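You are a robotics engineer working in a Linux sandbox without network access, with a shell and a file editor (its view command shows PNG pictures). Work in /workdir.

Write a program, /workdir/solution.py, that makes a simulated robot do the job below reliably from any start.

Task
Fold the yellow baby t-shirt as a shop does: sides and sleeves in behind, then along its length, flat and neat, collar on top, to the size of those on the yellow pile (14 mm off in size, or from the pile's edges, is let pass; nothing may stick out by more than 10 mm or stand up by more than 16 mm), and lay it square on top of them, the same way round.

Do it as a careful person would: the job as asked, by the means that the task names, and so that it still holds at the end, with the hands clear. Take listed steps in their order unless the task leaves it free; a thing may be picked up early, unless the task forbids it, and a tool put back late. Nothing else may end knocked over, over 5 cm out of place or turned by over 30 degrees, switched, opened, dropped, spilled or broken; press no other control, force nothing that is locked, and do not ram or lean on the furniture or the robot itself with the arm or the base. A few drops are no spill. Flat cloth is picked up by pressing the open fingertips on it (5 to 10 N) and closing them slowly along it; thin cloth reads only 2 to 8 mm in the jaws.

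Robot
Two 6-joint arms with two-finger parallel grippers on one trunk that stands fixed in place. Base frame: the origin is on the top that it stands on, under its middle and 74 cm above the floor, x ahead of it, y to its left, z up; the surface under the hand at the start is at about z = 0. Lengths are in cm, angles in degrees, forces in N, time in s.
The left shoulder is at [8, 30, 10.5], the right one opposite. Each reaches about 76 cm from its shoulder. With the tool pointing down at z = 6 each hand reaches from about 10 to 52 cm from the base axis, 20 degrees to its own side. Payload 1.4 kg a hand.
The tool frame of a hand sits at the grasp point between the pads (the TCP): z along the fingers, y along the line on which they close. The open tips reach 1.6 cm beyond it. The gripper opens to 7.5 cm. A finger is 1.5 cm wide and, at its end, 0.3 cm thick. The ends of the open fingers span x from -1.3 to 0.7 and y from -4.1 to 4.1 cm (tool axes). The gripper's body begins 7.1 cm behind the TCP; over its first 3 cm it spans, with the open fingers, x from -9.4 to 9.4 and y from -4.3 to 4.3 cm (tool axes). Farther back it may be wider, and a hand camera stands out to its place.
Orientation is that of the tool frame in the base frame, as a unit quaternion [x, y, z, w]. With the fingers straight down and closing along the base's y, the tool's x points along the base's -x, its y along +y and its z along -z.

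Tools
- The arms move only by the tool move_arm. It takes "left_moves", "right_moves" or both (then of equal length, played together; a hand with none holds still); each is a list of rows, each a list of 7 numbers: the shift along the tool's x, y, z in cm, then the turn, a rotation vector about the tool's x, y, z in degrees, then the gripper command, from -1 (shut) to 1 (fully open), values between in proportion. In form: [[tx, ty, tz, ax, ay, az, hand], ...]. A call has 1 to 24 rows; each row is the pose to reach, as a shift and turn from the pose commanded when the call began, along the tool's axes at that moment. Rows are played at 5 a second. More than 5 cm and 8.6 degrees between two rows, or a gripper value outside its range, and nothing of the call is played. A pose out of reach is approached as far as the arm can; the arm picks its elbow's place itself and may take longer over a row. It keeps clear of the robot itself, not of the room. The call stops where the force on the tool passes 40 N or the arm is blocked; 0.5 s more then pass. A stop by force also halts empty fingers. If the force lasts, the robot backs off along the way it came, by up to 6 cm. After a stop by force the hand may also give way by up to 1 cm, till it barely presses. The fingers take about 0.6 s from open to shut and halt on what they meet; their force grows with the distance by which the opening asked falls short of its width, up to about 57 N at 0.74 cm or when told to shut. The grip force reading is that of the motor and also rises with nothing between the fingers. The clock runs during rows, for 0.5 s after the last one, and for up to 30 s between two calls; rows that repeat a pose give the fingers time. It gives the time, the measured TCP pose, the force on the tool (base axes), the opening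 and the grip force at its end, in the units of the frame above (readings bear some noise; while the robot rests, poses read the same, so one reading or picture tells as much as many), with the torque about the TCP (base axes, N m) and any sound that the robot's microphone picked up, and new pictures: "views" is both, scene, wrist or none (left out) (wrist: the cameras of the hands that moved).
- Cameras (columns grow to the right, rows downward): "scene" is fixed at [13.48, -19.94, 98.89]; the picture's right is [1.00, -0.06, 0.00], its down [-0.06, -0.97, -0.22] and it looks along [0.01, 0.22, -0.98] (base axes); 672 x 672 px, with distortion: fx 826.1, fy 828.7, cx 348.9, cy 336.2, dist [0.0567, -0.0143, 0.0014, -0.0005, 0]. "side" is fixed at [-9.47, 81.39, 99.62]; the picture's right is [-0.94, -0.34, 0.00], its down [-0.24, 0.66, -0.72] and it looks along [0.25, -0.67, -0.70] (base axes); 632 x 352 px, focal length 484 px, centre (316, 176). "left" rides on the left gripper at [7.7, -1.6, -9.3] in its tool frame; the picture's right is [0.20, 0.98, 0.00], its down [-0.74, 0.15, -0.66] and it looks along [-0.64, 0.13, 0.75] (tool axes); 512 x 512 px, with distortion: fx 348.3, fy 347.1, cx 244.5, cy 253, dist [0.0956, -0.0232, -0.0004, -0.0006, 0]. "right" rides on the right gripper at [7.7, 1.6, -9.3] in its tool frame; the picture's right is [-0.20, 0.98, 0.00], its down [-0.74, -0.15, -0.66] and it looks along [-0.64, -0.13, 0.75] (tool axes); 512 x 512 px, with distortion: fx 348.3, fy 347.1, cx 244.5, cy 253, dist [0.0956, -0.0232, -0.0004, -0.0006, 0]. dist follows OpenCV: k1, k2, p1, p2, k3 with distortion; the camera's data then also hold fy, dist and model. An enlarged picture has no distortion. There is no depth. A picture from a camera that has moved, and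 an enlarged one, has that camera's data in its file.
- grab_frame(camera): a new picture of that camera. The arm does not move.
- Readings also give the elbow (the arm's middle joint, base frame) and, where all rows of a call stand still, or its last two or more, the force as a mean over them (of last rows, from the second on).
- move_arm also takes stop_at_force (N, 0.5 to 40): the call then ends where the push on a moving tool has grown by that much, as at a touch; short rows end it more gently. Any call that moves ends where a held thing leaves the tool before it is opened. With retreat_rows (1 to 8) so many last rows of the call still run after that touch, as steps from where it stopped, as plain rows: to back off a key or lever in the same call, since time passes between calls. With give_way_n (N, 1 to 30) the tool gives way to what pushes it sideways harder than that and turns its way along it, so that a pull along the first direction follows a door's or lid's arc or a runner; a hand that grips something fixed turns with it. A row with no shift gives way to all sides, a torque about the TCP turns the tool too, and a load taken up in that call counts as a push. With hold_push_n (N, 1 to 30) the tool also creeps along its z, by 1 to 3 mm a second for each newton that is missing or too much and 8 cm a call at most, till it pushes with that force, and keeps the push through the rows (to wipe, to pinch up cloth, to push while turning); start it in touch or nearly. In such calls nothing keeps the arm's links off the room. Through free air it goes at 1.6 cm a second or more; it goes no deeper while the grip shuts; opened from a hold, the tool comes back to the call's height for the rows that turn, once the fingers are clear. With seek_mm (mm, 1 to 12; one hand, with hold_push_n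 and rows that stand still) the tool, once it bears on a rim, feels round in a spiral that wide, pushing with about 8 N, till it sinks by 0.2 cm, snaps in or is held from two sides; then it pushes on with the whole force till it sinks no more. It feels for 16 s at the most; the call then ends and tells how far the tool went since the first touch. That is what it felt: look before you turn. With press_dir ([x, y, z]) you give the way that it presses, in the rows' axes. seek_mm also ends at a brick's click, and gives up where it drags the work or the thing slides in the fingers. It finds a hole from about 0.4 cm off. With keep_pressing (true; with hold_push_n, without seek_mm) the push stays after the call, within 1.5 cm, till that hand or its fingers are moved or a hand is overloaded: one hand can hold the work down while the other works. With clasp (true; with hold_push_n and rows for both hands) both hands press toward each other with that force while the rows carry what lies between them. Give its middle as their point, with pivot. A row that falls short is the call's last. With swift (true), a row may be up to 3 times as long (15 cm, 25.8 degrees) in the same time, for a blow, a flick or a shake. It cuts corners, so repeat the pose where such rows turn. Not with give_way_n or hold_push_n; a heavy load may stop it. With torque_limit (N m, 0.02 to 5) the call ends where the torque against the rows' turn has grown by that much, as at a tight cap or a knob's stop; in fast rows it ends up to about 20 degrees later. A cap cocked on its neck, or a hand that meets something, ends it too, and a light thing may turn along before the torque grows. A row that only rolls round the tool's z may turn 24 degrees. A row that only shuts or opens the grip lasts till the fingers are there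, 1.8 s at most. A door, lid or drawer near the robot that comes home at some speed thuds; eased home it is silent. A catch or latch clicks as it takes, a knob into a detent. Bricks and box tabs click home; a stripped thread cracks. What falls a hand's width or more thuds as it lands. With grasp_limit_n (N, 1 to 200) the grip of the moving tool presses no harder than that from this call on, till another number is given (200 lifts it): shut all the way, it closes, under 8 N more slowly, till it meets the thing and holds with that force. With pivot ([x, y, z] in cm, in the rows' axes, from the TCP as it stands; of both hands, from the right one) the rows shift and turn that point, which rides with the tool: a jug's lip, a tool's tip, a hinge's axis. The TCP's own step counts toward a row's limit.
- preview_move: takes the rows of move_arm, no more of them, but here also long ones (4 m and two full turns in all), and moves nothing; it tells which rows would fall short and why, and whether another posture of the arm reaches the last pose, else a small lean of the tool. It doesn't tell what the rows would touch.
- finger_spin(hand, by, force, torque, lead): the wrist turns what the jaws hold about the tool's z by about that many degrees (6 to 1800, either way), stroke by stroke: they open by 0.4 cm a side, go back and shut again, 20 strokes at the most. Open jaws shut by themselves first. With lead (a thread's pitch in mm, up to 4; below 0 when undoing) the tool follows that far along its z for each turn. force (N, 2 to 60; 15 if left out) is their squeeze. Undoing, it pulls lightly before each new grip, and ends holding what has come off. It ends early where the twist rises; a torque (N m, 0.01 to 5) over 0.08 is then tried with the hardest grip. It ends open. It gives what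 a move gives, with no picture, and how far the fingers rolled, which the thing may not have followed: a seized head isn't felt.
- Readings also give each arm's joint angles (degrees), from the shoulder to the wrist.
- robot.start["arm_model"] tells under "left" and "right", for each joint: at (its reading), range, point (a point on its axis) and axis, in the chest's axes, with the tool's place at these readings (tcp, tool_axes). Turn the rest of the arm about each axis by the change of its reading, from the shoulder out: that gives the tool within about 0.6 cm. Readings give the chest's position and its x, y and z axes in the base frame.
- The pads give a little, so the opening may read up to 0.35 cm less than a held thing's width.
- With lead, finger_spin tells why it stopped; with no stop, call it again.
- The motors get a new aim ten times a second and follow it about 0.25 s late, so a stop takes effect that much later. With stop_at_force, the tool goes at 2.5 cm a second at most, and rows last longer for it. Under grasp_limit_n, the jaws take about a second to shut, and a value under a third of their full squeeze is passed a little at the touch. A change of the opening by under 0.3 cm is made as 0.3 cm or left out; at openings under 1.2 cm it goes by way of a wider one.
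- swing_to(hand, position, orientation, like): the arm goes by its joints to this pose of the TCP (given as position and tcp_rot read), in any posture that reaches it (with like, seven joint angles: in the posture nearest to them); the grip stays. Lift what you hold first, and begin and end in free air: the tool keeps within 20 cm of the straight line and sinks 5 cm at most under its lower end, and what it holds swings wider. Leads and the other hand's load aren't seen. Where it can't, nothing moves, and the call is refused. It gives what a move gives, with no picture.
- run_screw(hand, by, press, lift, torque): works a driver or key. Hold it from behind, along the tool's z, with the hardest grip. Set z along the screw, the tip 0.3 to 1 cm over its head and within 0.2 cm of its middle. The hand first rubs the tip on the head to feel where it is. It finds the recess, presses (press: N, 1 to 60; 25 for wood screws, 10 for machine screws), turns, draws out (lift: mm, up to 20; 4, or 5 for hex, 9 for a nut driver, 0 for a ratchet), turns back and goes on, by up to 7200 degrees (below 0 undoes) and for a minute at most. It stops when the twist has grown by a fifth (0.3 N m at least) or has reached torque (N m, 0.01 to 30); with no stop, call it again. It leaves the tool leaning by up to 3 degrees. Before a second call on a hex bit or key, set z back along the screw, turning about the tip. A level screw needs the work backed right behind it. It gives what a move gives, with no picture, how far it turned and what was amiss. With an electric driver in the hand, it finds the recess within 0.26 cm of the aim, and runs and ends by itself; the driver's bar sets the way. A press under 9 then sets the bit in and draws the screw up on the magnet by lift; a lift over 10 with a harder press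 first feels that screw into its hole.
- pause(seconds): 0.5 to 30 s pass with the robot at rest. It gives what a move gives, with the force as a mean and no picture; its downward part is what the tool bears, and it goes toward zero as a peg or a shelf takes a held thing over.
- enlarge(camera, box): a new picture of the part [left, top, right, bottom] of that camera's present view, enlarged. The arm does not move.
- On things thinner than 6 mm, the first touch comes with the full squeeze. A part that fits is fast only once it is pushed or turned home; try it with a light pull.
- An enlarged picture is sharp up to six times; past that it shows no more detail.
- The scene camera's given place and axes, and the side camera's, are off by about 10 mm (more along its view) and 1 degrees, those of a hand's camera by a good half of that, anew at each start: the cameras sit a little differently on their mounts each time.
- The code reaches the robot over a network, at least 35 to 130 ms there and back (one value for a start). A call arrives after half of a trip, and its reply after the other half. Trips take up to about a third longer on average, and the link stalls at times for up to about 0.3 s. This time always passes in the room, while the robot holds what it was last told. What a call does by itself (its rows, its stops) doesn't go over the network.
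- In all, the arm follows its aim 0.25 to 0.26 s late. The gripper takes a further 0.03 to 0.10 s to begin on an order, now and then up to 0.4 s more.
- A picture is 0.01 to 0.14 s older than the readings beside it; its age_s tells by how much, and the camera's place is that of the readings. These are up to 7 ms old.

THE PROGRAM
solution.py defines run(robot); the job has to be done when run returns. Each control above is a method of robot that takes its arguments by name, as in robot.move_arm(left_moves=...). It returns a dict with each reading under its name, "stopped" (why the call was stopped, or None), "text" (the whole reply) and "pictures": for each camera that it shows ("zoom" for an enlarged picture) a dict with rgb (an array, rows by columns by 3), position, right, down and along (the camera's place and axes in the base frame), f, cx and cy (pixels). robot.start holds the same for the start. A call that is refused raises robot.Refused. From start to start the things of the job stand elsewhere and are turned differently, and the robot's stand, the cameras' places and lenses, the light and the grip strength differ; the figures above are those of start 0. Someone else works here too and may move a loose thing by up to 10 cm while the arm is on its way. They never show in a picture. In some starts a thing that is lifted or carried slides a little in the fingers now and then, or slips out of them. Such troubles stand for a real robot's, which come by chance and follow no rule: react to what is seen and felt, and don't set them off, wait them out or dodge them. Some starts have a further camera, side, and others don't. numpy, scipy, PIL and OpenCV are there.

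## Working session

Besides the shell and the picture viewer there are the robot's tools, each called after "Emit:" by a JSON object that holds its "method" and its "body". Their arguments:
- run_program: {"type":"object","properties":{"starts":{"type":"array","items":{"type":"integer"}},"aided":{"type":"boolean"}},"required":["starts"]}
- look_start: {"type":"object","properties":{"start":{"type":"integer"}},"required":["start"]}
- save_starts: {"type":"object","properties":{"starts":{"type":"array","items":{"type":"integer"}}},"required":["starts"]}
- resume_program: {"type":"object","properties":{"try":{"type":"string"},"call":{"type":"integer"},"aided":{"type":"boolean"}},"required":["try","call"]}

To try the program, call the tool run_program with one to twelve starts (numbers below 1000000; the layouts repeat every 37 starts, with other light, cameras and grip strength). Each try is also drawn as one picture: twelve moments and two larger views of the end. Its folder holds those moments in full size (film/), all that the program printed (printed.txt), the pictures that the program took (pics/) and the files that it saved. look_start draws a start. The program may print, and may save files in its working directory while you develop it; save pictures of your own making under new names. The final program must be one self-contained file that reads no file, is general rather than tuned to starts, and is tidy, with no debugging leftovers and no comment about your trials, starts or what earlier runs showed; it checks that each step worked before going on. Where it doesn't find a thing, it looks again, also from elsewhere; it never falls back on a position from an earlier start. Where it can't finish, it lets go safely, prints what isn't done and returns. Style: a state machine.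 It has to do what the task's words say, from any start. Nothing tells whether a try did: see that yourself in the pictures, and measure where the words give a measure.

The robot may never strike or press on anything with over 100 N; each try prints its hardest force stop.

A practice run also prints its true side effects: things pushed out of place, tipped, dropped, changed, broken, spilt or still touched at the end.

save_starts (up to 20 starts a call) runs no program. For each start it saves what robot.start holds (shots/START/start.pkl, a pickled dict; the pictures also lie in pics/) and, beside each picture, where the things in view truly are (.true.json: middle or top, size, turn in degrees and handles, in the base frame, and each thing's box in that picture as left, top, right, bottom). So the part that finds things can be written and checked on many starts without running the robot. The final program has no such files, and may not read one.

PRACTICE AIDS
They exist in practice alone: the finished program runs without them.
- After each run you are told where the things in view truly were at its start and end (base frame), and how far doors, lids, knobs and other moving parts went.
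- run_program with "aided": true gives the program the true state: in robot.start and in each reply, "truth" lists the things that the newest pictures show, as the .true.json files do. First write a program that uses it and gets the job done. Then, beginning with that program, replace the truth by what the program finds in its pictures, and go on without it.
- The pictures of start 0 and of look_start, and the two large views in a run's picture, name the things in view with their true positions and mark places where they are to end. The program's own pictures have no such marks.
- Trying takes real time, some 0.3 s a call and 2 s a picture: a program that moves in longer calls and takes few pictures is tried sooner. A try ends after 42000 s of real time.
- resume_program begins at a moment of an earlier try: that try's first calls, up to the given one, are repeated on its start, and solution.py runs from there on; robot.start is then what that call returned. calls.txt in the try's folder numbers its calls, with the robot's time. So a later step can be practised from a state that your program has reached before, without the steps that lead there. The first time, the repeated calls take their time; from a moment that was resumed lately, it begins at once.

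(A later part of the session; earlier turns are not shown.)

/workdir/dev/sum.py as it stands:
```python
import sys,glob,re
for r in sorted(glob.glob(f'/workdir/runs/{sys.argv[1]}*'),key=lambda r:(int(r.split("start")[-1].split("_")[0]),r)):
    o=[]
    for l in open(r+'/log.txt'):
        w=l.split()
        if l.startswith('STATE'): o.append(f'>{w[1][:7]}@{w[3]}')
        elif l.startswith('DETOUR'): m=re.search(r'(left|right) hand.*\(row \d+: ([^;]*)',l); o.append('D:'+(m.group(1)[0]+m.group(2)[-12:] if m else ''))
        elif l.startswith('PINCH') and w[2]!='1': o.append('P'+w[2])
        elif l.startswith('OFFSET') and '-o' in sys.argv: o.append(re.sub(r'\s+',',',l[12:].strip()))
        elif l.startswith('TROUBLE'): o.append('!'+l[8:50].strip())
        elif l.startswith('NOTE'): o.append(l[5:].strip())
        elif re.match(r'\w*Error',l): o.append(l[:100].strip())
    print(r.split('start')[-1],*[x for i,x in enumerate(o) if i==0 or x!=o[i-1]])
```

```bash
cd /workdir && python3 dev/sum.py 115 | sed 's/>learn_a@0 //;s/>survey@[0-9]* //g;s/>look_ov/>lo/g;s/>check_s/>cs/g;s/>fold_si/>fs/g;s/>turn_pa/>tp/g;s/>fetch_p/>fp/g;s/>spread/>sp/g;s/  */ /g;s/\[ /[/g'
```

```text
17 >lo@60 >sp@61 >lo@63 >sp@65 >lo@74 rect 0.97 [1.3 0.6] >sp@76 >lo@86 rect 0.66 [0.6 2.9] >sp@88 >lo@90 rect 0.69 [0.4 2.8] >sp@93 >lo@102 rect 1.0 [0.2 0.6] >turn_ov@104 >lo@113 flat [1. 1. 0.7 1. ] [19.2 17.6] 868 >draw_sl@116 >lo@120 flat [1. 1. 0.6 1. ] [20.7 20.9] 888 >draw_sl@123 >lo@127 flat [1. 1. 1. 1.] [21.1 21. ] 907 >fs@130 >cs@137 r [6.3 6.2 6.3 6.4 6.5] >fs@140 >cs@147 r [6.3 6.5 6.8 7. 7.1] l [6.3 6.3 6.9 7.1 7.2] >press_s@149 >fold_le@153 P3 >check_l@166 >press@168 K [15.1 17.5] 5 >tp@173 K [16. 17.9] 6 >tp@177 K [16. 18.2] 89 >tp@181 K [15.8 18. ] 185 >fp@183 >fp@189 >stack@192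 K [16.1 17.2] 180 V [-0.1 0. ] -0.2 P2 >cs@206 >smooth@208 laid top 11.7 mid [0.9 0.1] neck [-0.1 7.6] c [-6.0,-6.4] [-6.7,8.1] [7.5,9.1] [7.9,-6.8] p [0.6 0.1] 4 >square_@225 square top 8.9 mid [0.8 0.2] neck [1.1 8.6] c [-5.9,-6.9] [-7.6,8.1] [8.0,9.1] [7.9,-7.0] p [0.6 0.1] 4 Q [-7.3 -7.6] [9. 9.] >put_bac@228 >put_bac@230 B [0.4 1.7] 2 >put_bac@234 B [-0.4 3.9] 8 >finish@238 end top 9.0 mid [0.4 0. ] neck [0.7 8.6] c [7.6,-7.0] [-6.2,-7.1] [-7.9,8.0] [7.3,8.7] P [0.5 1.2] 4
20 >lo@60 >sp@61 >lo@63 >sp@65 >lo@74 rect 0.79 [3.7 0.3] >sp@76 >lo@85 rect 0.68 [3.1 0.3] >sp@87 >lo@96 rect 1.0 [0.5 0. ] >turn_ov@98 >lo@107 flat [1. 0.9 0.6 0.7] [18. 13.6] 819 rect 0.76 [3.6 -0.1] >sp@109 >lo@111 rect 0.72 [0.6 4.7] >sp@113 >lo@115 rect 0.76 [0.6 4.7] >sp@117 >lo@126 rect 0.6 [0.2 3.4] >sp@128 >lo@137 rect 0.62 [4.9 0.1] >sp@139 >lo@148 >sp@150 >lo@160 >sp@162 >lo@171 >sp@173 >lo@182 >sp@184 >lo@193 >sp@195 >lo@204 >sp@206 >lo@215 >sp@217 >lo@226 >sp@228 >lo@237 >sp@239 >lo@248 >sp@250 >lo@259 >sp@261 >lo@270
23 >lo@55 >sp@56 >lo@58 >sp@60 >lo@69 rect 0.99 [1. 0.6] >turn_ov@71 >lo@80 flat [1. 1. 0.8 1. ] [17.2 14.4] 820 rect 0.78 [0.4 4. ] >sp@82 >lo@84 rect 0.76 [0.4 4.3] >sp@86 >lo@95 rect 0.65 [0.2 3. ] >sp@97 >lo@99 rect 0.66 [0.1 3.2] >sp@101 >lo@110 rect 1.0 [-0.1 0.4] >turn_ov@112 >lo@121 flat [1. 1. 1. 1.] [20.5 19.2] 919 >draw_sl@123 >lo@126 flat [1. 1. 1. 1.] [21.4 20.9] 952 >fs@128 >cs@135 r [6.6 6.6 6.6 6.6 6.6] >fs@137 >cs@144 r [7.4 7.5 7.5 7.4 7.5] l [7.4 7.4 7.4 7.6 7.6] >press_s@146 >fold_le@150 P2 >check_l@162 >press@164 K [17. 17.3] -4 >tp@169 K [17.8 17.7] -7 >tp@172 K [17.8 17.7] 2 >fp@174 >fp@179 >stack@180 K [17.7 17.3] -1 V [0.8 0.2] 4.2 P2 >cs@193 >tp@195 K [15.4 13.1] -7 !the folded shirt measures 15.4 by 13.1 cm >start_o@198 >put_bac@198 >put_bac@201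 !the pile is not found >put_bac@219 !the pile is not found >put_bac@236 !the pile is not found >put_bac@253 !the pile is not found >give_up@270
26 cal l 7 8 >lo@55 >sp@56 >lo@58 >sp@60 >lo@69 rect 0.98 [0.1 1.3] >sp@71 >lo@73 rect 0.96 [0.1 1.4] >sp@75 >lo@84 rect 1.0 [-0.1 0.6] >turn_ov@87 >lo@97 flat [1. 1. 1. 0.9] [20.5 20.4] 964 >draw_sl@100 >lo@103 flat [1. 1. 1. 1.] [21.4 21.4] 981 >fs@106 >cs@113 l [9.2 9.4 5.9 6.5 6.6] >fs@116 >cs@123 l [10.2 9.4 6.4 6.8 6.8] r [6.9 6.6 6.5 7.5 8. ] >press_s@126 >fold_le@130 P15 !the fingers do not get hold of the cloth >check_l@155 >cs@159 l [10.2 9. 6.6 7.3 7.4] r [7.3 7.1 6.9 7.4 7.7] >press_s@162 >fold_le@166 P8 >check_l@185 >press@188 K [15.8 17.4] -3 >tp@195 K [15.9 18.6] -4 >tp@200 K [15.9 18.9] -88 >tp@204 K [16.2 19. ] -178 >fp@206 >fp@212 >stack@215 K [16. 17.4] -180 V [0. 0.2] 0.4 P2 >cs@229 >smooth@231 laid top 10.6 mid [0.5 -3.1] neck [-0.7 7.6] c [7.2,-9.6] [-5.3,-9.8] [-5.9,6.2] [7.0,5.7] p [0.5 -0.3] 1 >square_@248 square top 9.2 mid [-0. -3.1] neck [-1.6 7.5] c [5.3,-10.7] [-5.9,-10.2] [-7.1,6.4] [7.6,6.0] p [0.5 -0.3] 1 Q [-9.1 -11.6] [7.7 8.1] >put_bac@251 >put_bac@253 B [1.7 -0.2] -2 >put_bac@257 B [0.9 1.3] 3 >finish@261 end top 9.3 mid [0. -3.1] neck [-1.5 7.6] c [-5.6,-10.2] [-7.0,6.4] [7.3,5.7] [6.7,-9.6] P [-0.3 -1.8] 1
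27 >lo@59 >sp@60 >lo@62 >sp@64 >lo@73 rect 0.96 [1.2 1.7] >sp@75 >lo@84 rect 1.0 [1. 1.1] >turn_ov@86 >lo@95 flat [1. 1. 0.9 1. ] [17. 17.6] 850 >draw_sl@97 >lo@100 flat [1. 1. 0.7 1. ] [20.7 20.2] 881 >fs@102 >cs@109 r [4.8 5.7 6.1 6.6 6.6] >fs@111 >cs@118 r [6.3 6.9 7.1 7.5 7.7] l [6.8 6.8 7. 7.6 7.7] >press_s@120 >fold_le@124 P2 >check_l@136 >press@138 K [15.4 17.3] -3 >tp@143 K [16.3 17.3] -4 >tp@147 K [16.2 17.5] -93 >tp@151 K [16.4 17.5] -181 >fp@153 >fp@160 >fp@167 >stack@168 K [16.4 17.4] -181 V [0.5 -0.3] 0.3 P2 >cs@181 >smooth@183 laid top 10.7 mid [-0.6 0.1] neck [0.2 6.9] c [-7.8,-6.8] [-7.8,7.9] [6.1,8.0] [6.2,-6.6] p [0. 0.] 0 >square_@200 square top 9.5 mid [-0.8 0.2] neck [-1. 8.6] c [-8.0,-7.3] [-8.1,9.0] [6.6,8.5] [6.0,-7.2] p [0. 0.] 0 Q [-9.6 -7.7] [7.2 9. ] >put_bac@203 D:lhe other arm !a pose is out of reach >put_bac@211 B [-15.8 -0.7] -25 >put_bac@218 B [2.5 0.2] -5 >put_bac@223 B [1. -0.6] -7 >finish@225 end top 9.5 mid [-1.2 0.2] neck [-1.1 8.6] c [-8.6,-7.0] [-8.3,9.1] [6.3,8.4] [5.4,-7.2] P [-0.3 0.3] 10
28 >lo@59 >sp@60 >lo@62 >sp@64 >lo@73 rect 0.99 [0.1 0.5] >turn_ov@75 >lo@84 flat [1. 1. 1. 1.] [16.5 18.6] 881 >draw_sl@86 >lo@89 flat [1. 1. 1. 1.] [20.5 20.8] 911 >fs@91 >cs@98 l [11.4 9.4 7.1 7.2 7.3] >fs@100 >cs@107 l [11.1 8.6 7.1 7.5 7.5] r [7.2 7.3 7. 7.5 7.5] >press_s@109 >fold_le@113 P9 >check_l@132 >press@134 K [19.1 17.3] -2 !the folded shirt measures 19.1 by 17.3 cm >start_o@136 >lo@138 >sp@139 >lo@148 >sp@150 >lo@159 rect 0.75 [2.2 -0.1] >sp@161 >lo@163 rect 0.72 [2.5 0.1] >sp@165 >lo@174 rect 1.0 [0.5 0.2] >turn_ov@176 >lo@186 flat [1. 1. 0.6 1. ] [19.5 14.7] 857 rect 0.71 [2.7 0.1] >sp@188 >lo@197 rect 1.0 [0.4 0.1] >turn_ov@199 >lo@208 flat [1. 1. 1. 1.] [19.1 15.6] 876 >draw_sl@210 >lo@213 flat [1. 1. 1. 1.] [20.4 16.6] 899 >draw_sl@215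 >lo@218 flat [1. 1. 1. 1.] [20.9 17.3] 899 >fs@220 >cs@227 r [5.7 6.9 7.6 8.3 8.4] >fs@229 >cs@236 r [6.5 6.9 7.1 6.8 6.8] l [7.5 6.2 7.2 7.9 8. ] >press_s@238
33 >lo@59 >sp@60 >lo@62 >sp@64 >lo@73 rect 0.99 [0.6 0.5] >turn_ov@76 >lo@86 flat [1. 1. 1. 0.8] [19.2 18.6] 905 >draw_sl@89 >lo@93 flat [1. 1. 1. 1.] [21.1 21.4] 962 >fs@96 >cs@103 l [9.9 8.1 6.2 6.6 6.6] >fs@105 >cs@112 l [10.6 8.4 7.1 7.2 7.1] r [10.6 7.4 6.9 7.5 7.8] >press_s@114 >fold_le@118 P2 >check_l@130 >press@132 K [18.9 18.4] -16 !the folded shirt measures 18.9 by 18.4 cm >start_o@134 >lo@136 >sp@137 >lo@139 >sp@141 >lo@143 >sp@145 >lo@154 >sp@157 >lo@167 rect 1.0 [0.1 1.1] >turn_ov@170 >lo@180 flat [1. 1. 0.9 0.8] [16.9 17. ] 849 >draw_sl@183 >lo@187 flat [1. 1. 0.4 0.4] [19.7 19.8] 841 rect 0.66 [3.3 0.5] >sp@190 >lo@199 rect 1.0 [-0. 0.2] >turn_ov@202 >lo@212 flat [1. 1. 1. 1.] [20. 18.9] 922 >draw_sl@215 >lo@219 flat [1. 1. 1. 1.] [21.2 21.3] 936 >fs@222 >cs@229 l [6.1 6.3 6.4 6.2 6. ] >fs@231 >cs@238 l [7. 7.3 7.5 7.1 6.9] r [7.4 7.1 6.8 7.6 7.7] >press_s@240
36 >lo@59 >sp@60 >lo@62 >sp@64 >lo@66 >sp@68 >lo@77 rect 0.93 [0.3 2. ] >sp@80 >lo@89 rect 0.97 [0.4 1.7] >sp@91 >lo@100 rect 1.0 [0.3 1. ] >turn_ov@102 >lo@111 flat [1. 1. 1. 1.] [17.9 18.1] 852 >draw_sl@114 >lo@117 flat [1. 1. 1. 0.] [21. 21.] 885 rect 0.82 [8.1 -0.4] >sp@119 >lo@128 rect 1.0 [0. 0.4] >turn_ov@130 >lo@139 flat [1. 1. 0.5 0. ] [16.3 19.5] 820 rect 0.87 [7.9 0.3] >sp@141 >lo@150 rect 1.0 [-0.2 0.2] >turn_ov@152 >lo@161 flat [1. 1. 0.2 0. ] [19.3 13.8] 804 rect 0.81 [0.5 1.9] >sp@164 >lo@173 rect 1.0 [0.2 0.2] >turn_ov@175 >lo@184 flat [1. 1. 1. 1.] [19.3 16.7] 892 >draw_sl@186 >lo@189 flat [1. 1. 1. 1.] [20.8 17.6] 905 >draw_sl@191 >lo@194 flat [1. 1. 1. 1.] [21. 18.] 907 >fs@196 >cs@203 r [6.3 6.8 7. 7.4 7.7] >fs@205 >cs@212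 r [6.3 6.7 6.9 7.3 7.3] l [6.7 6.7 6.7 6.9 7.2] >press_s@215 >fold_le@219 P2 >check_l@232 >press@234 K [15. 19.9] -6 >tp@240 K [15.8 16.3] -9 >tp@244 K [15.9 15.4] 2 >fp@247 >fp@253
```

```bash
cd /workdir && ls && wc -l src/*.py dev/*.py && cat solution.py && ls runs 2>/dev/null | tail -5; ls | tail -30
```

```text
dev
pics
runs
shots
solution.py
src
start0
tmp
   325 src/hands.py
   514 src/job.py
   467 src/motion.py
   449 src/vision.py
    15 dev/after.py
    15 dev/draw.py
   127 dev/e.py
     5 dev/ed.py
    13 dev/fake.py
    31 dev/g.py
    13 dev/grid.py
    72 dev/h.py
    88 dev/j.py
    13 dev/k.py
     9 dev/last.py
   129 dev/lib.py
   190 dev/mot.py
   305 dev/p.py
     9 dev/row.py
     7 dev/st.py
    78 dev/steps.py
    13 dev/sum.py
    20 dev/tv.py
    18 dev/x.py
  2925 total
import sys; sys.path.insert(0,'/workdir/dev')
from j import *
def run(robot):
    b=DJ(robot)
    try: b.drive(limit=46); b.save(f'end_{b.robot.calls}')
    except Exception: b.log(traceback.format_exc()); print('CRASH')
    b.rest()
115_start26
115_start27
115_start28
115_start33
115_start36
dev
pics
runs
shots
solution.py
src
start0
tmp
```

```bash
cd /workdir && cat src/job.py
```

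```text
from hands import *

# ---------------------------------------------------------------- the job

SHIRT_LENGTH = 33.8
FLAT = Pattern(("hem", (0, 0), (12.5, 0)), ("side", (12.5, 0), (12.9, 19.7)), ("sleeve", (12.9, 19.7), (16.3, 19.3)),
               ("sleeve", (16.3, 19.3), (20.1, 25.2)), ("sleeve", (20.1, 25.2), (13.2, 29.6)),
               ("shoulder", (13.2, 29.6), (6.2, 32.1)), ("collar", (6.2, 32.1), (4.4, SHIRT_LENGTH)),
               ("collar", (4.4, SHIRT_LENGTH), (0, 32.8)))
BODY_ONLY = Pattern(("hem", (0, 0), (12.5, 0)), ("side", (12.5, 0), (12.8, 14)))
STRIP = Pattern(("hem", (0, 0), (8, 0)), ("side", (8, 0), (8, 31)), ("shoulder", (8, 31), (6.2, 32.1)),
                ("collar", (6.2, 32.1), (4.4, SHIRT_LENGTH)), ("collar", (4.4, SHIRT_LENGTH), (0, 32.8)))
FOLDED = Pattern(("crease", (0, -8.3), (6.5, -8.1)), ("side", (6.9, -7.4), (7.8, 5.6)),
                 ("shoulder", (7.6, 5.9), (4.4, 8.3)), ("neck", (4.4, 8.3), (0, 7.3)))
BODY_EDGES = ("hem", "side", "shoulder", "collar")
PRINT_PLACE = (.6, -4.4)
PACKET_HEIGHT = 2
SIDE_CREASE, HALF_WIDTH, TAPER, HEM_SHORT, HEM_LEAN = 8.6, 7.6, 3, 1.6, 55
HEM_SCOOPS = ((28, 0), (30, -12))
NEAR = np.arange(-30, 31, 10)
PATS = [(across * (-1) ** row, along) for row, along in enumerate((0, -3.3, -6.3, 3, 5.5)) for across in (2.7, -2.7)]
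TOP_PATS = [(across * (-1) ** row, along) for row, along in enumerate((-1, -4, -7, 2, 5)) for across in (2.4, -2.4)]
# Holding the hem: (x, height, firmness, speed) until the shirt hangs still, then (x from the hem's place, ...) to lay it.
HEM_RISE = ((37.5, 22, HOLD, 16), (45.5, 37, LOOSE, 16), (45.5, 36.9, LOOSE, .2), (53.5, 37, LOOSE, 8), (53.5, 36.9, LOOSE, .1))
HEM_FALL = ((32, 29.5, LOOSE, 8), (21.5, 19, HOLD, 8), (12, 9, HOLD, 12), (5.3, 3.2, HOLD, 12))
SIDE_PATS = [(6.8, along) for along in (17, 22, 27)] + [(0, 27), (0, 23)] + [(-6.8, along) for along in (27, 22, 17)]
GRIP_BELOW, GRIP_DEPTH, END_SLOPE, REST, SINK, AHEAD, ONWARD = 4.2, 2.5, 16, 1.2, .8, 10, .4
SEARCH_PLACES = [(x, y) for x in (22, 40) for y in (0, 22, -22)]
# The state that looks again after each state that ran into trouble.
LOOK_AGAIN = {"spread": "look_over", "turn_over": "look_over", "draw_sleeves": "look_over", "fold_side": "check_sides",
              "press_sides": "check_sides", "fold_length": "check_length", "stack": "check_stack",
              "take_off": "check_stack"}
MOST_VISITS, MOST_FRESH_STARTS, MOST_TROUBLES_IN_A_STATE = 30, 4, 3


class Spoiled(Trouble):
    """The folding has to begin anew."""


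def folded_shirt(shapes, within=1):
    """The frame of a shop-folded shirt on top of a pile, and the share of its outline that shows."""
    found = [(0, None)]
    for shape in shapes[:3]:
        shape = shape.top()
        duck = shape.print_frame()
        if duck is None or shape.area > 400:
            continue
        for turn in (0, 90, 180, 270):
            frame = FOLDED.fit(shape, duck.angle + turn + np.arange(-40, 41, 10))
            share = FOLDED.share(shape, frame, within=within)
            if distance(frame.local(duck.origin), PRINT_PLACE) < 1 + within and share > .75:
                found.append((share * np.mean(~look_up(shape.hidden, frame.point(*FOLDED.points.T))), frame))
    return max(found, key=lambda f: f[0])[::-1]


def reach_across(frame):
    """Half the extent of a pile along y."""
    return np.abs([frame.left[1], frame.up[1]]) @ PILE_HALF


class Job(Hands):
    """Each state looks, acts and returns the next state; None ends the job."""

    def __init__(self, robot):
        super().__init__(robot)
        self.home = self.place = self.edge = self.shape = self.frame = self.pile_view = self.cuff_line = None
        self.fold_order, self.sides_folded, self.strokes, self.toward_robot, self.just_spread = HANDS, 0, 0, False, False
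        self.pile_moved, self.stacked, self.visits, self.troubles = False, False, Counter(), Counter()

    def work(self):
        state = self.learn_arms
        while state:
            state = self.step(state)

    def step(self, state):
        """Run one state. After trouble let go and look again; if that does not help, begin anew or give up."""
        name = state.__name__
        self.visits[name] += 1
        if self.visits[name] > MOST_VISITS:
            return self.give_up
        try:
            return state()
        except Trouble as trouble:
            print(f"{name}: {trouble}")
            self.log("TROUBLE", trouble)
            self.troubles[name] += 1
            self.recover()
            if not isinstance(trouble, Spoiled) and self.troubles[name] <= MOST_TROUBLES_IN_A_STATE:
                return getattr(self, LOOK_AGAIN.get(name, name))
            return self.give_up if self.place is None or name in ("put_back", "finish") else self.start_over

    def recover(self):
        for place in (self.shape.centre if self.shape else (27, 0), (27, 0)):
            try:
                return self.set_down(place)
            except Trouble as trouble:
                print(f"letting go: {trouble}")

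    @property
    def loaded(self):
        return self.pile_top > PILE_HEIGHT

    # -------- finding things

    def find_pile(self):
        """Look for the pile from above, and with the hands' cameras if too little of it shows."""
        self.park()
        shapes = Map([self.scene()], self.pile_top - .4).shapes()
        frame, shown = folded_shirt(shapes, 1.8 if self.loaded else 1)
        if shown < .7:
            blobs = [s.centre for s in shapes if abs(s.centre[1]) > 15]
            guesses = [f.origin for f in (frame, self.pile) if f] + sorted(blobs, key=lambda b: -abs(b[1]))[:1]
            frame = self.search_pile(guesses + [np.array([25, y]) for y in (48, -48, 32, -32)])
        if self.home is None:
            self.home = frame
        elif not self.pile_moved and distance(frame.origin, self.pile.origin) > 3:
            self.home = Frame(self.home.origin + frame.origin - self.pile.origin,
                              self.home.angle + frame.angle - self.pile.angle)
        self.pile, self.pile_moved = frame, False

    def search_pile(self, guesses):
        for point in guesses:
            for _ in range(3):
                shapes = Map([self.overlook(point)], self.pile_top - .4).shapes()
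                frame, _ = folded_shirt(shapes, 1.8 if self.loaded else 1)
                near = [s.centre for s in shapes if distance(s.centre, point) < 20]
                if frame and distance(frame.origin, point) < 3.5:
                    return frame
                if not near:
                    break
                point = frame.origin if frame else near[0]
        raise Trouble("the pile is not found")

    def find_shirt(self, height=CLOTH_HEIGHT):
        """Look from above, and with the hands' cameras wherever the shirt goes out of that picture."""
        self.park()
        table = Map([self.scene().blank(self.pile, PILE_HALF + 1.2, PILE_HEIGHT)], height)
        looked = [self.pile.origin]
        while len(looked) < 6:
            shape = next(iter(table.shapes()), None)
            places = SEARCH_PLACES if shape is None else (shape.outline + 3 * shape.outward)[~shape.seen]
            places = np.array([p for p in places if p[0] > 12 and min(distance(p, q) for q in looked) > 11])
            if len(places) < (1 if shape is None else 8):
                break
            near = np.linalg.norm(places[:, None] - places, axis=-1) < 10
            looked.append(places[near[np.argmax(near.sum(1))]].mean(0))
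            view = self.overlook(looked[-1]).blank(self.pile, PILE_HALF + 2, PILE_HEIGHT)
            table.add(view if shape is None else register(view, at(looked[-1], 0), shape, 22, 3)[0])
        if not table.shapes():
            raise Trouble("the shirt is not found")
        return table.shapes()[0]

    def from_above(self, height, beside=None, half=None):
        """The outline of the pile's top as a hand's camera sees it from straight above."""
        view = self.overlook(self.pile.origin)
        if beside is not None:
            view.blank(beside, half + .8, 0)
        shapes = [s for s in Map([view], height).shapes() if distance(s.centre, self.pile.origin) < 8]
        if not shapes:
            raise Trouble("the pile is not where it was")
        return shapes[0]

    def find_packet(self):
        """The frame in the middle of the shirt once it is folded, and its half sizes."""
        self.shape = self.find_shirt(PACKET_HEIGHT - .5)
        self.frame, half = self.shape.box(self.frame.angle, 40)
        self.log("NOTE K", (2 * half).round(1), round(self.frame.angle))
        if np.abs(half - PILE_HALF).max() > 1.3:
            raise Spoiled("the folded shirt measures {:.1f} by {:.1f} cm".format(*2 * half))
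        return self.frame, half

    def drag_pile(self, target, turn=0):
        """Slide the bare pile, by a way that keeps clear of the arms' feet, and look where it has got to."""
        pile, self.pile = self.pile, None
        (x, y), way = pile.origin, [pile.origin, target]
        if abs(y) > 15 > abs(target[1]):
            way[1:1] = np.array([(max(x, 24), np.clip(y, -38, 38)), (24, 26 * np.sign(y)), (18, 11 * np.sign(y))]
                                if target[0] < 23 else [(target[0] + 1, np.clip(y, -23, 23))])
        elif distance(*way) < abs(turn) / 3:
            way[1:1] = [target + (0, np.sign(self.home.origin[1]) * np.clip(abs(turn) / 4, 4, 10))]
        way[-1] = target + 1.5 * unit(target - way[-2])
        try:
            self.drag(way, PILE_HEIGHT - 1, 1.5 * turn)
        finally:
            self.pile = Frame(target, pile.angle + turn)
            self.pile_moved = True
        self.find_pile()

    # -------- states

    def learn_arms(self):
        """Find out how far each hand truly is from where it is read."""
        for hand in HANDS:
            if self.arm[hand] is self.model[hand]:
                self.calibrate(hand)
        return self.survey

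    def survey(self):
        """Find the pile and choose where the shirt is to lie face down, making room for its sleeves."""
        self.find_pile()
        self.toward_robot = self.home.up[0] < 0
        side = np.sign(self.pile.origin[1])
        room = abs(self.pile.origin[1]) - reach_across(self.pile)
        if room < 22:
            self.drag_pile(self.pile.origin + [0, side * (23.5 - room)])
            return self.survey
        self.park()
        edge = Map([self.scene()], 0).far_edge()
        self.edge, self.farthest = min(edge, 50), FARTHEST_X + 10 * (edge < 52)
        self.place = Frame((np.clip(self.edge - SHIRT_LENGTH + .8, 10, 12), side * min(room - 23.5, 0)), 0)
        return self.look_over

    def look_over(self):
        """Tell whether the shirt lies flat on its face, or with its hem straight and free, or neither."""
        shape = self.shape = self.find_shirt()
        frame = self.frame = FLAT.fit(shape, NEAR, BODY_EDGES)
        hem, side, shoulder, collar = (min(FLAT.share(shape, frame, (edge,), sign, 1.5) for sign in (1, -1))
                                       for edge in BODY_EDGES)
        sleeves = {h: shape.reach(frame, SIDE[h], 15, 32) for h in HANDS}
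        if shape.area > 780: self.log("NOTE flat", np.round([hem, side, shoulder, collar], 1), np.round(list(sleeves.values()), 1), round(shape.area))
        if shape.print_frame() is None and min(hem, side, collar) > .55 and min(sleeves.values()) > 15:
            if self.strokes and shoulder > .6 and min(sleeves.values()) > (17.3 if self.strokes > 1 else 18.6):
                self.fold_order, self.sides_folded = sorted(HANDS, key=sleeves.get), 0
                return self.fold_side
            if self.strokes < 2:
                return self.draw_sleeves
        self.strokes = 0
        frame = self.frame = BODY_ONLY.fit(shape, 180 + NEAR)
        share, corners = BODY_ONLY.share(shape, frame), shape.gaps(frame.point(np.array([12.2, -12.2]), np.zeros(2)))
        if shape.area > 420: self.log("NOTE rect", round(share, 2), corners.round(1))
        if self.just_spread and (share < .8 or corners.max() > 5):
            self.cuff_line = shape.other_cuff_line(90)
        self.just_spread = False
        return self.turn_over if shape.area > 420 and share > .9 and corners.max() < 1.3 else self.spread

    def hang(self, hand, half, jaws):
        """Stops that hold a cuff up until the shirt hangs still, and then lay it down toward the robot."""
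        y, stop = self.place.origin[1] + half * SIDE[hand], min(self.edge, 45) - 23
        path = [Stop((stop + 14, y, 31), jaws, LOOSE), Stop((stop + 28, y, 30), jaws, LOOSE, speed=14),
                Stop((stop + 28, y, 29.9), jaws, LOOSE, speed=.2),
                Stop((stop + 13.8, y, 13), jaws, HOLD, speed=14), Stop((stop + 2.5, y, 3), jaws, HOLD, speed=14),
                Stop((stop, y, 1.3), jaws, HOLD, (0, -15 * SIDE[hand]), speed=12)]
        return path + leaving(path[-1], np.array([0, SIDE[hand]]))

    def spread(self):
        """Lift the shirt by its cuffs and lay it out face up, hem away from the robot; turn it first if need be."""
        shape, doubtful = self.shape, self.cuff_line is not None
        front = shape.print_frame() or Frame(shape.centre, 180)
        if doubtful:
            front = Frame(shape.centre, front.angle + wrap(self.cuff_line + 90 - front.angle, 180))
        cuffs, grips, paths, jaws = dict(zip(HANDS, shape.both_cuffs(front)[::-1])), {}, {}, {}
        askew = wrap(90 - bearing(cuffs["left"][1] - cuffs["right"][1]))
        for hand, (_, corner, end, side) in cuffs.items():
            grip = grips[hand] = Grip(corner + 1.3 * end, side, 2.2)
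            jaws[hand] = grip.jaws + wrap(-90 * SIDE[hand] - grip.jaws)
            hanging = self.hang(hand, 18.2, jaws[hand])
            paths[hand] = grip.approach() + [
                Stop(at(grip.held, 5), grip.jaws, HOLD),
                Stop(at((grip.held + hanging[0].tip[:2]) / 2, 15), (grip.jaws + jaws[hand]) / 2, LOOSE)] + hanging
        plan = self.plan(paths) if abs(askew) < 35 else None
        if plan is None or plan.clash > -.3 or plan.cost > 100:
            turn = np.clip(askew, -113, 113)
            self.drag([shape.centre, np.array([27, self.place.origin[1]])], 0, 1.15 * turn)
            if doubtful:
                self.cuff_line = 90 - askew + turn
            return self.look_over
        self.cuff_line, self.just_spread = None, True
        plan = self.take(paths, grips, shape)
        try:
            self.play(plan, 4, **({"stop_at_force": 22} if doubtful else {}))
        except Trouble:
            if len(self.holding()) < 2:
                raise
            half = np.clip(distance(self.tip("left"), self.tip("right")) / 2 - 1, 9, 18.2)
            self.log("NOTE taut", round(half, 1))
            plan = self.plan({h: self.hang(h, half, jaws[h]) for h in HANDS})
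        self.let_go(plan, 2.5)
        return self.look_over

    def turn_over(self):
        """Lift the shirt by its hem and lay it face down, drawing it toward the robot."""
        shape, body, grips, paths = self.shape, self.frame, {}, {}
        hem = np.array([shape.edge(body.point(across, 6), -body.up) for across in np.arange(-13, 13.1, .2)])
        straight = hem[np.abs(body.local(hem)[:, 1]) < .8]
        for hand in HANDS:
            end = straight[np.argmax(SIDE[hand] * straight[:, 1])] - 1.3 * body.side(hand) * body.left
            grips[hand] = Grip(shape.edge(end + 3 * body.up, -body.up), body.up)
        half = distance(grips["left"].point, grips["right"].point) / 2 + 1.3
        for hand, grip in grips.items():
            across, jaws = SIDE[hand] * half, grip.jaws + wrap(-body.angle, 180)
            x, y = self.place.point(across, 0)
            paths[hand] = grip.approach() + [Stop(at(grip.held + body.up, 7), grip.jaws, HOLD, speed=16)] + [
                Stop((start + ahead, y, height), jaws, firm, speed=speed)
                for start, part in ((min(x - 12, 0), HEM_RISE), (x, HEM_FALL)) for ahead, height, firm, speed in part]
            paths[hand].append(Stop((x + 2.3, y - .3 * SIDE[hand], 1.2), jaws, HOLD, (10, 0), 10))
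            paths[hand] += leaving(paths[hand][-1], -1.9 * self.place.up)
        self.let_go(self.take(paths, grips, shape))
        return self.look_over

    def draw_sleeves(self):
        """Stroke both sleeves outward at once, which draws them and the shoulders flat."""
        frame, paths = self.frame, {}
        cloth = frame.local(GRID[self.shape.mask])
        for hand in HANDS:
            out, jaws = SIDE[hand] * cloth[:, 0], frame.angle + 20 * SIDE[hand]
            across, along = cloth[out > out.max() - 3.5].mean(0)
            start, end = frame.point(SIDE[hand] * max(abs(across) - 1.5, 14.3), along), frame.point(SIDE[hand] * 18.8, 23.8)
            paths[hand] = [Stop(at(start, 8), jaws), Stop(at(start, 3.5), jaws, TOUCH, speed=14),
                           Stop(at(start, -.5), jaws, TOUCH, speed=8), Stop(at(end, -.5), jaws, TOUCH, speed=5),
                           Stop(at(end, 7), jaws, HOLD)]
        self.strokes += 1
        plan = self.plan(paths)
        self.play(plan, 1, opening=2.6)
        self.confirm(self.shape)
        self.play(plan)
        return self.look_over

    def fold_side(self):
        """Fold one side and its sleeve onto the back, by the cuff; the crease runs a little inward toward the hem."""
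        hand, frame, crease = self.fold_order[self.sides_folded], self.frame, SIDE_CREASE
        if self.sides_folded:
            crease += np.clip(HALF_WIDTH - self.shape.reach(frame, -SIDE[hand], 16, 28), -1, 1)
        cuff = self.shape.farthest(SIDE[hand] * frame.left)
        grip, (across, along) = Grip(cuff, -SIDE[hand] * frame.left), frame.local(cuff)
        target = frame.point(2 * SIDE[hand] * crease - across, along + TAPER)
        way = unit(target - cuff)
        path = grip.approach() + arc(cuff + .8 * way, target - .8 * way, grip.jaws, 1.1, 1, -3.3 * frame.up, 15)
        self.let_go(self.take({hand: path + leaving(path[-1], way)}, {hand: grip}, self.shape))
        return self.check_sides

    def check_sides(self):
        """Tell by the shirt's width how many sides are folded, and measure how far those reach."""
        shape = self.shape = self.find_shirt(.7)
        width = np.ptp(shape.outline @ self.frame.left)
        self.sides_folded = int(width < 33) + int(width < 22)
        if not self.sides_folded:
            return self.look_over
        if self.sides_folded == 1:
            self.frame = FLAT.fit(shape, NEAR, BODY_EDGES, SIDE[self.fold_order[1]])
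        else:
            self.frame = STRIP.fit(shape, NEAR, stretch=.2)
        for hand in self.fold_order[:self.sides_folded]:
            self.log("NOTE", hand[0], np.round([shape.reach(self.frame, SIDE[hand], a, a + 5) for a in (0, 8, 16, 21, 26)], 1))
            hem, upper = (shape.reach(self.frame, SIDE[hand], *part) for part in ((0, 8), (14, 31)))
            if not (4.5 < hem < 11.5 and 6 < upper < 10) or np.ptp(shape.outline @ self.frame.up) < SHIRT_LENGTH - 2.5:
                raise Spoiled(f"the {hand} side is not folded straight")
        return self.fold_side if self.sides_folded == 1 else self.press_sides

    def press_sides(self):
        """Pat the side folds and the sleeves down, so that they keep their place."""
        self.pat(self.frame, SIDE_PATS, 0, 2.6)
        return self.fold_length

    def fold_length(self):
        """Take the hem by both sides and lay it on the shoulders."""
        shape = self.shape = self.find_shirt(.7)
        strip = STRIP.fit(shape, NEAR, stretch=.2)
        top, ways = strip.local(shape.outline)[:, 1].max(), []
        self.frame = strip.shifted(0, top - PILE_HALF[1])
        for lean, skew in HEM_SCOOPS:
            grips, paths = side_scoops(shape, strip, 2, 1.8, lean, skew), {}
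            half = distance(grips["left"].shut, grips["right"].shut) / 2
            for hand, grip in grips.items():
                end, inward = strip.point(SIDE[hand] * min(half, 6.4), top - HEM_SHORT - 2), -SIDE[hand] * strip.left
                paths[hand] = grip.approach(2.5) + [Stop(at(grip.shut, 1), grip.jaws, STEADY, grip.lean, speed=9)]
                paths[hand] += arc(grip.shut, end, grip.jaws, .6, 2.6, lean=HEM_LEAN * inward, roll=180 * SIDE[hand])
                paths[hand] += leaving(paths[hand][-1], -2.2 * inward)
            plan = self.plan_grips(paths, grips, 3)
            self.log("hem", lean, skew, round(plan.cost), round(plan.clash, 1))
            ways.append((plan.cost + abs(skew) + 100 * max(plan.clash, 0), paths, grips))
        cost, paths, grips = min(ways, key=lambda way: way[0])
        if cost > 90:
            start = strip.point(0, 20)
            self.drag([start, start + np.clip((13, 0) - strip.origin, -4, 4)], .2, -strip.angle)
            return self.check_sides
        self.let_go(self.take(paths, grips, shape, thin=False))
        return self.check_length

    def check_length(self):
        """Tell whether the hem has been folded over."""
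        self.shape = self.find_shirt(.7)
        return self.check_sides if np.ptp(self.shape.outline @ self.frame.up) > SHIRT_LENGTH - 3 else self.press

    def press(self):
        """Pat the folds down."""
        self.pat(self.find_packet()[0], PATS, 0, WIDE)
        return self.turn_packet

    def stations(self):
        """Where the folded shirt and the pile are to lie, in line and crease to crease, for turning it over."""
        side = np.sign(self.home.origin[1])
        if self.toward_robot:
            return Frame((37, -6 * side), 0), Frame((17, 0), 180)
        return Frame((17.5, 0), 180), Frame((37.5, 0), 0)

    def turn_packet(self):
        """Slide the folded shirt to its station."""
        packet, goal = self.find_packet()[0], self.stations()[0]
        turn = wrap(goal.angle - packet.angle)
        if abs(turn) < 6 and distance(packet.origin, goal.origin) < 2:
            return self.fetch_pile
        if abs(turn) > 100:
            turn, goal = turn / 2, Frame((28, 0), 0)
        self.drag([packet.origin, goal.origin], .2, 1.05 * turn)
        self.frame = Frame(goal.origin, packet.angle + turn)
        return self.turn_packet

    def fetch_pile(self):
        """Slide the pile to its station."""
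        self.find_pile()
        goal = self.stations()[1]
        turn = wrap(goal.angle - self.pile.angle)
        if distance(self.pile.origin, goal.origin) < 2 and abs(turn) < 10:
            return self.stack
        self.drag_pile(goal.origin, turn)
        return self.fetch_pile

    def stack(self):
        """Lift the folded shirt by its shoulders and hem together, and turn it over onto the pile."""
        packet, half = self.find_packet()
        self.pile_view = FOLDED.fit(self.from_above(PILE_HEIGHT - .6, packet, half), self.pile.angle + np.arange(-5, 6, 5))
        self.log("NOTE V", self.pile.local(self.pile_view.origin).round(1), round(wrap(self.pile_view.angle - self.pile.angle), 1))
        if distance(self.pile_view.origin, self.pile.origin) > 3:
            return self.fetch_pile
        self.park()
        goal = self.pile.shifted(0, ONWARD, 180)
        grips, paths = side_scoops(self.shape, packet, half[1] - GRIP_BELOW, GRIP_DEPTH, SCOOP_LEAN, FLIP_SKEW), {}
        slopes = [90 - SCOOP_LEAN, 15 if self.toward_robot else -10, -END_SLOPE]
        for hand, grip in grips.items():
            across, along = packet.local(grip.shut)
            drop, top = along + half[1], PILE_HEIGHT + REST
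            lift = [(packet, drop * heading(raised) + [-half[1], 1], raised, 12) for raised in (0, 30, 60)]
            carry = [(packet, (-half[1] + 1, top + drop), 90, 12), (goal, (half[1] - .5, top + drop), 90, 10)]
            lay = [(goal, drop * heading(raised) + [half[1], top - SINK * np.sin(np.radians(raised))], min(raised + AHEAD, 180), 7)
                   for raised in (100, 120, 140, 160, 180)]
            paths[hand] = grip.approach(2.5) + [
                tipped(frame, across, *place, raised, np.interp(raised, [0, 90, 180], slopes), speed)
                for frame, place, raised, speed in lift + carry + lay]
            paths[hand] += leaving(paths[hand][-1], -3.5 * unit(paths[hand][-1].lean))
        self.let_go(self.take(paths, grips, self.shape, thin=False), 2.2)
        return self.check_stack

    def check_stack(self):
        """Tell whether the shirt is on the pile or still on the table."""
        self.park()
        beside = Map([self.scene().blank(self.pile, PILE_HALF + 2.5, PILE_HEIGHT + 3)], 1).shapes()
        self.pile_top = PILE_HEIGHT + (0 if beside else PACKET_HEIGHT)
        return self.turn_packet if beside else self.smooth

    def smooth(self):
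        """Draw the front smooth and pat it down."""
        self.stretch(self.pile, [(0, along) for along in (3, 0, -3.5, -6.5)], PILE_HEIGHT + .2)
        self.pat(self.pile, TOP_PATS, PILE_HEIGHT + .1, WIDE)
        return self.square_up

    def square_up(self):
        """Measure the shirt against the pile under it."""
        self.park()
        shape = self.from_above(PILE_HEIGHT + 1.2)
        outline = Frame(self.pile_view.origin, self.pile.angle).local(shape.outline[shape.seen])
        low, high = outline.min(0), outline.max(0)
        self.log("NOTE Q", low.round(1), high.round(1))
        self.stacked = True
        return self.put_back

    def put_back(self):
        """Push the pile back to its place, one push at a time."""
        if self.pile_moved:
            reckoned = self.pile
            self.find_pile()
            self.log("NOTE B", reckoned.local(self.pile.origin).round(1), round(wrap(self.pile.angle - reckoned.angle)))
            if self.loaded and distance(self.pile.origin, reckoned.origin) < 2.5 and abs(wrap(self.pile.angle - reckoned.angle)) < 15:
                self.pile = Frame((self.pile.origin + reckoned.origin) / 2, reckoned.angle)
        off = max(distance(self.pile.origin, self.home.origin) / 5, abs(wrap(self.home.angle - self.pile.angle)) / 30)
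        pile, self.pile = self.pile, None
        try:
            for push in first_pushes(pile, self.home) if off > .5 else ():
                self.pile_moved = True
                if reached := self.push(*push):
                    pile = reached
                    return self.put_back
        finally:
            self.pile = pile
        if off > .9:
            raise Trouble("the pile cannot be pushed to its place")
        return self.finish if self.stacked else self.survey

    def finish(self):
        """Hold the hands clear."""
        self.go({h: [Stop(CLEAR * [1, SIDE[h], 1])] for h in HANDS}, opening=WIDE)

    def start_over(self):
        """Clear the table for folding the shirt anew."""
        if self.visits["start_over"] > MOST_FRESH_STARTS:
            return self.give_up
        self.troubles.clear()
        self.strokes, self.just_spread, self.cuff_line = 0, True, None
        return self.put_back if abs(self.pile.origin[1]) < 15 else self.survey

    def give_up(self):
        """Put the pile back if that can be done, and say what is left."""
        try:
            for _ in range(6 if self.home else 0):
                if self.put_back() != self.put_back:
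                    break
            self.finish()
        except Trouble as trouble:
            print(f"Not done: the pile may be out of its place ({trouble}).")
        if not self.stacked:
            print("Not done: the shirt does not lie folded and square on the pile.")


def run(robot):
    Job(robot).work()
```

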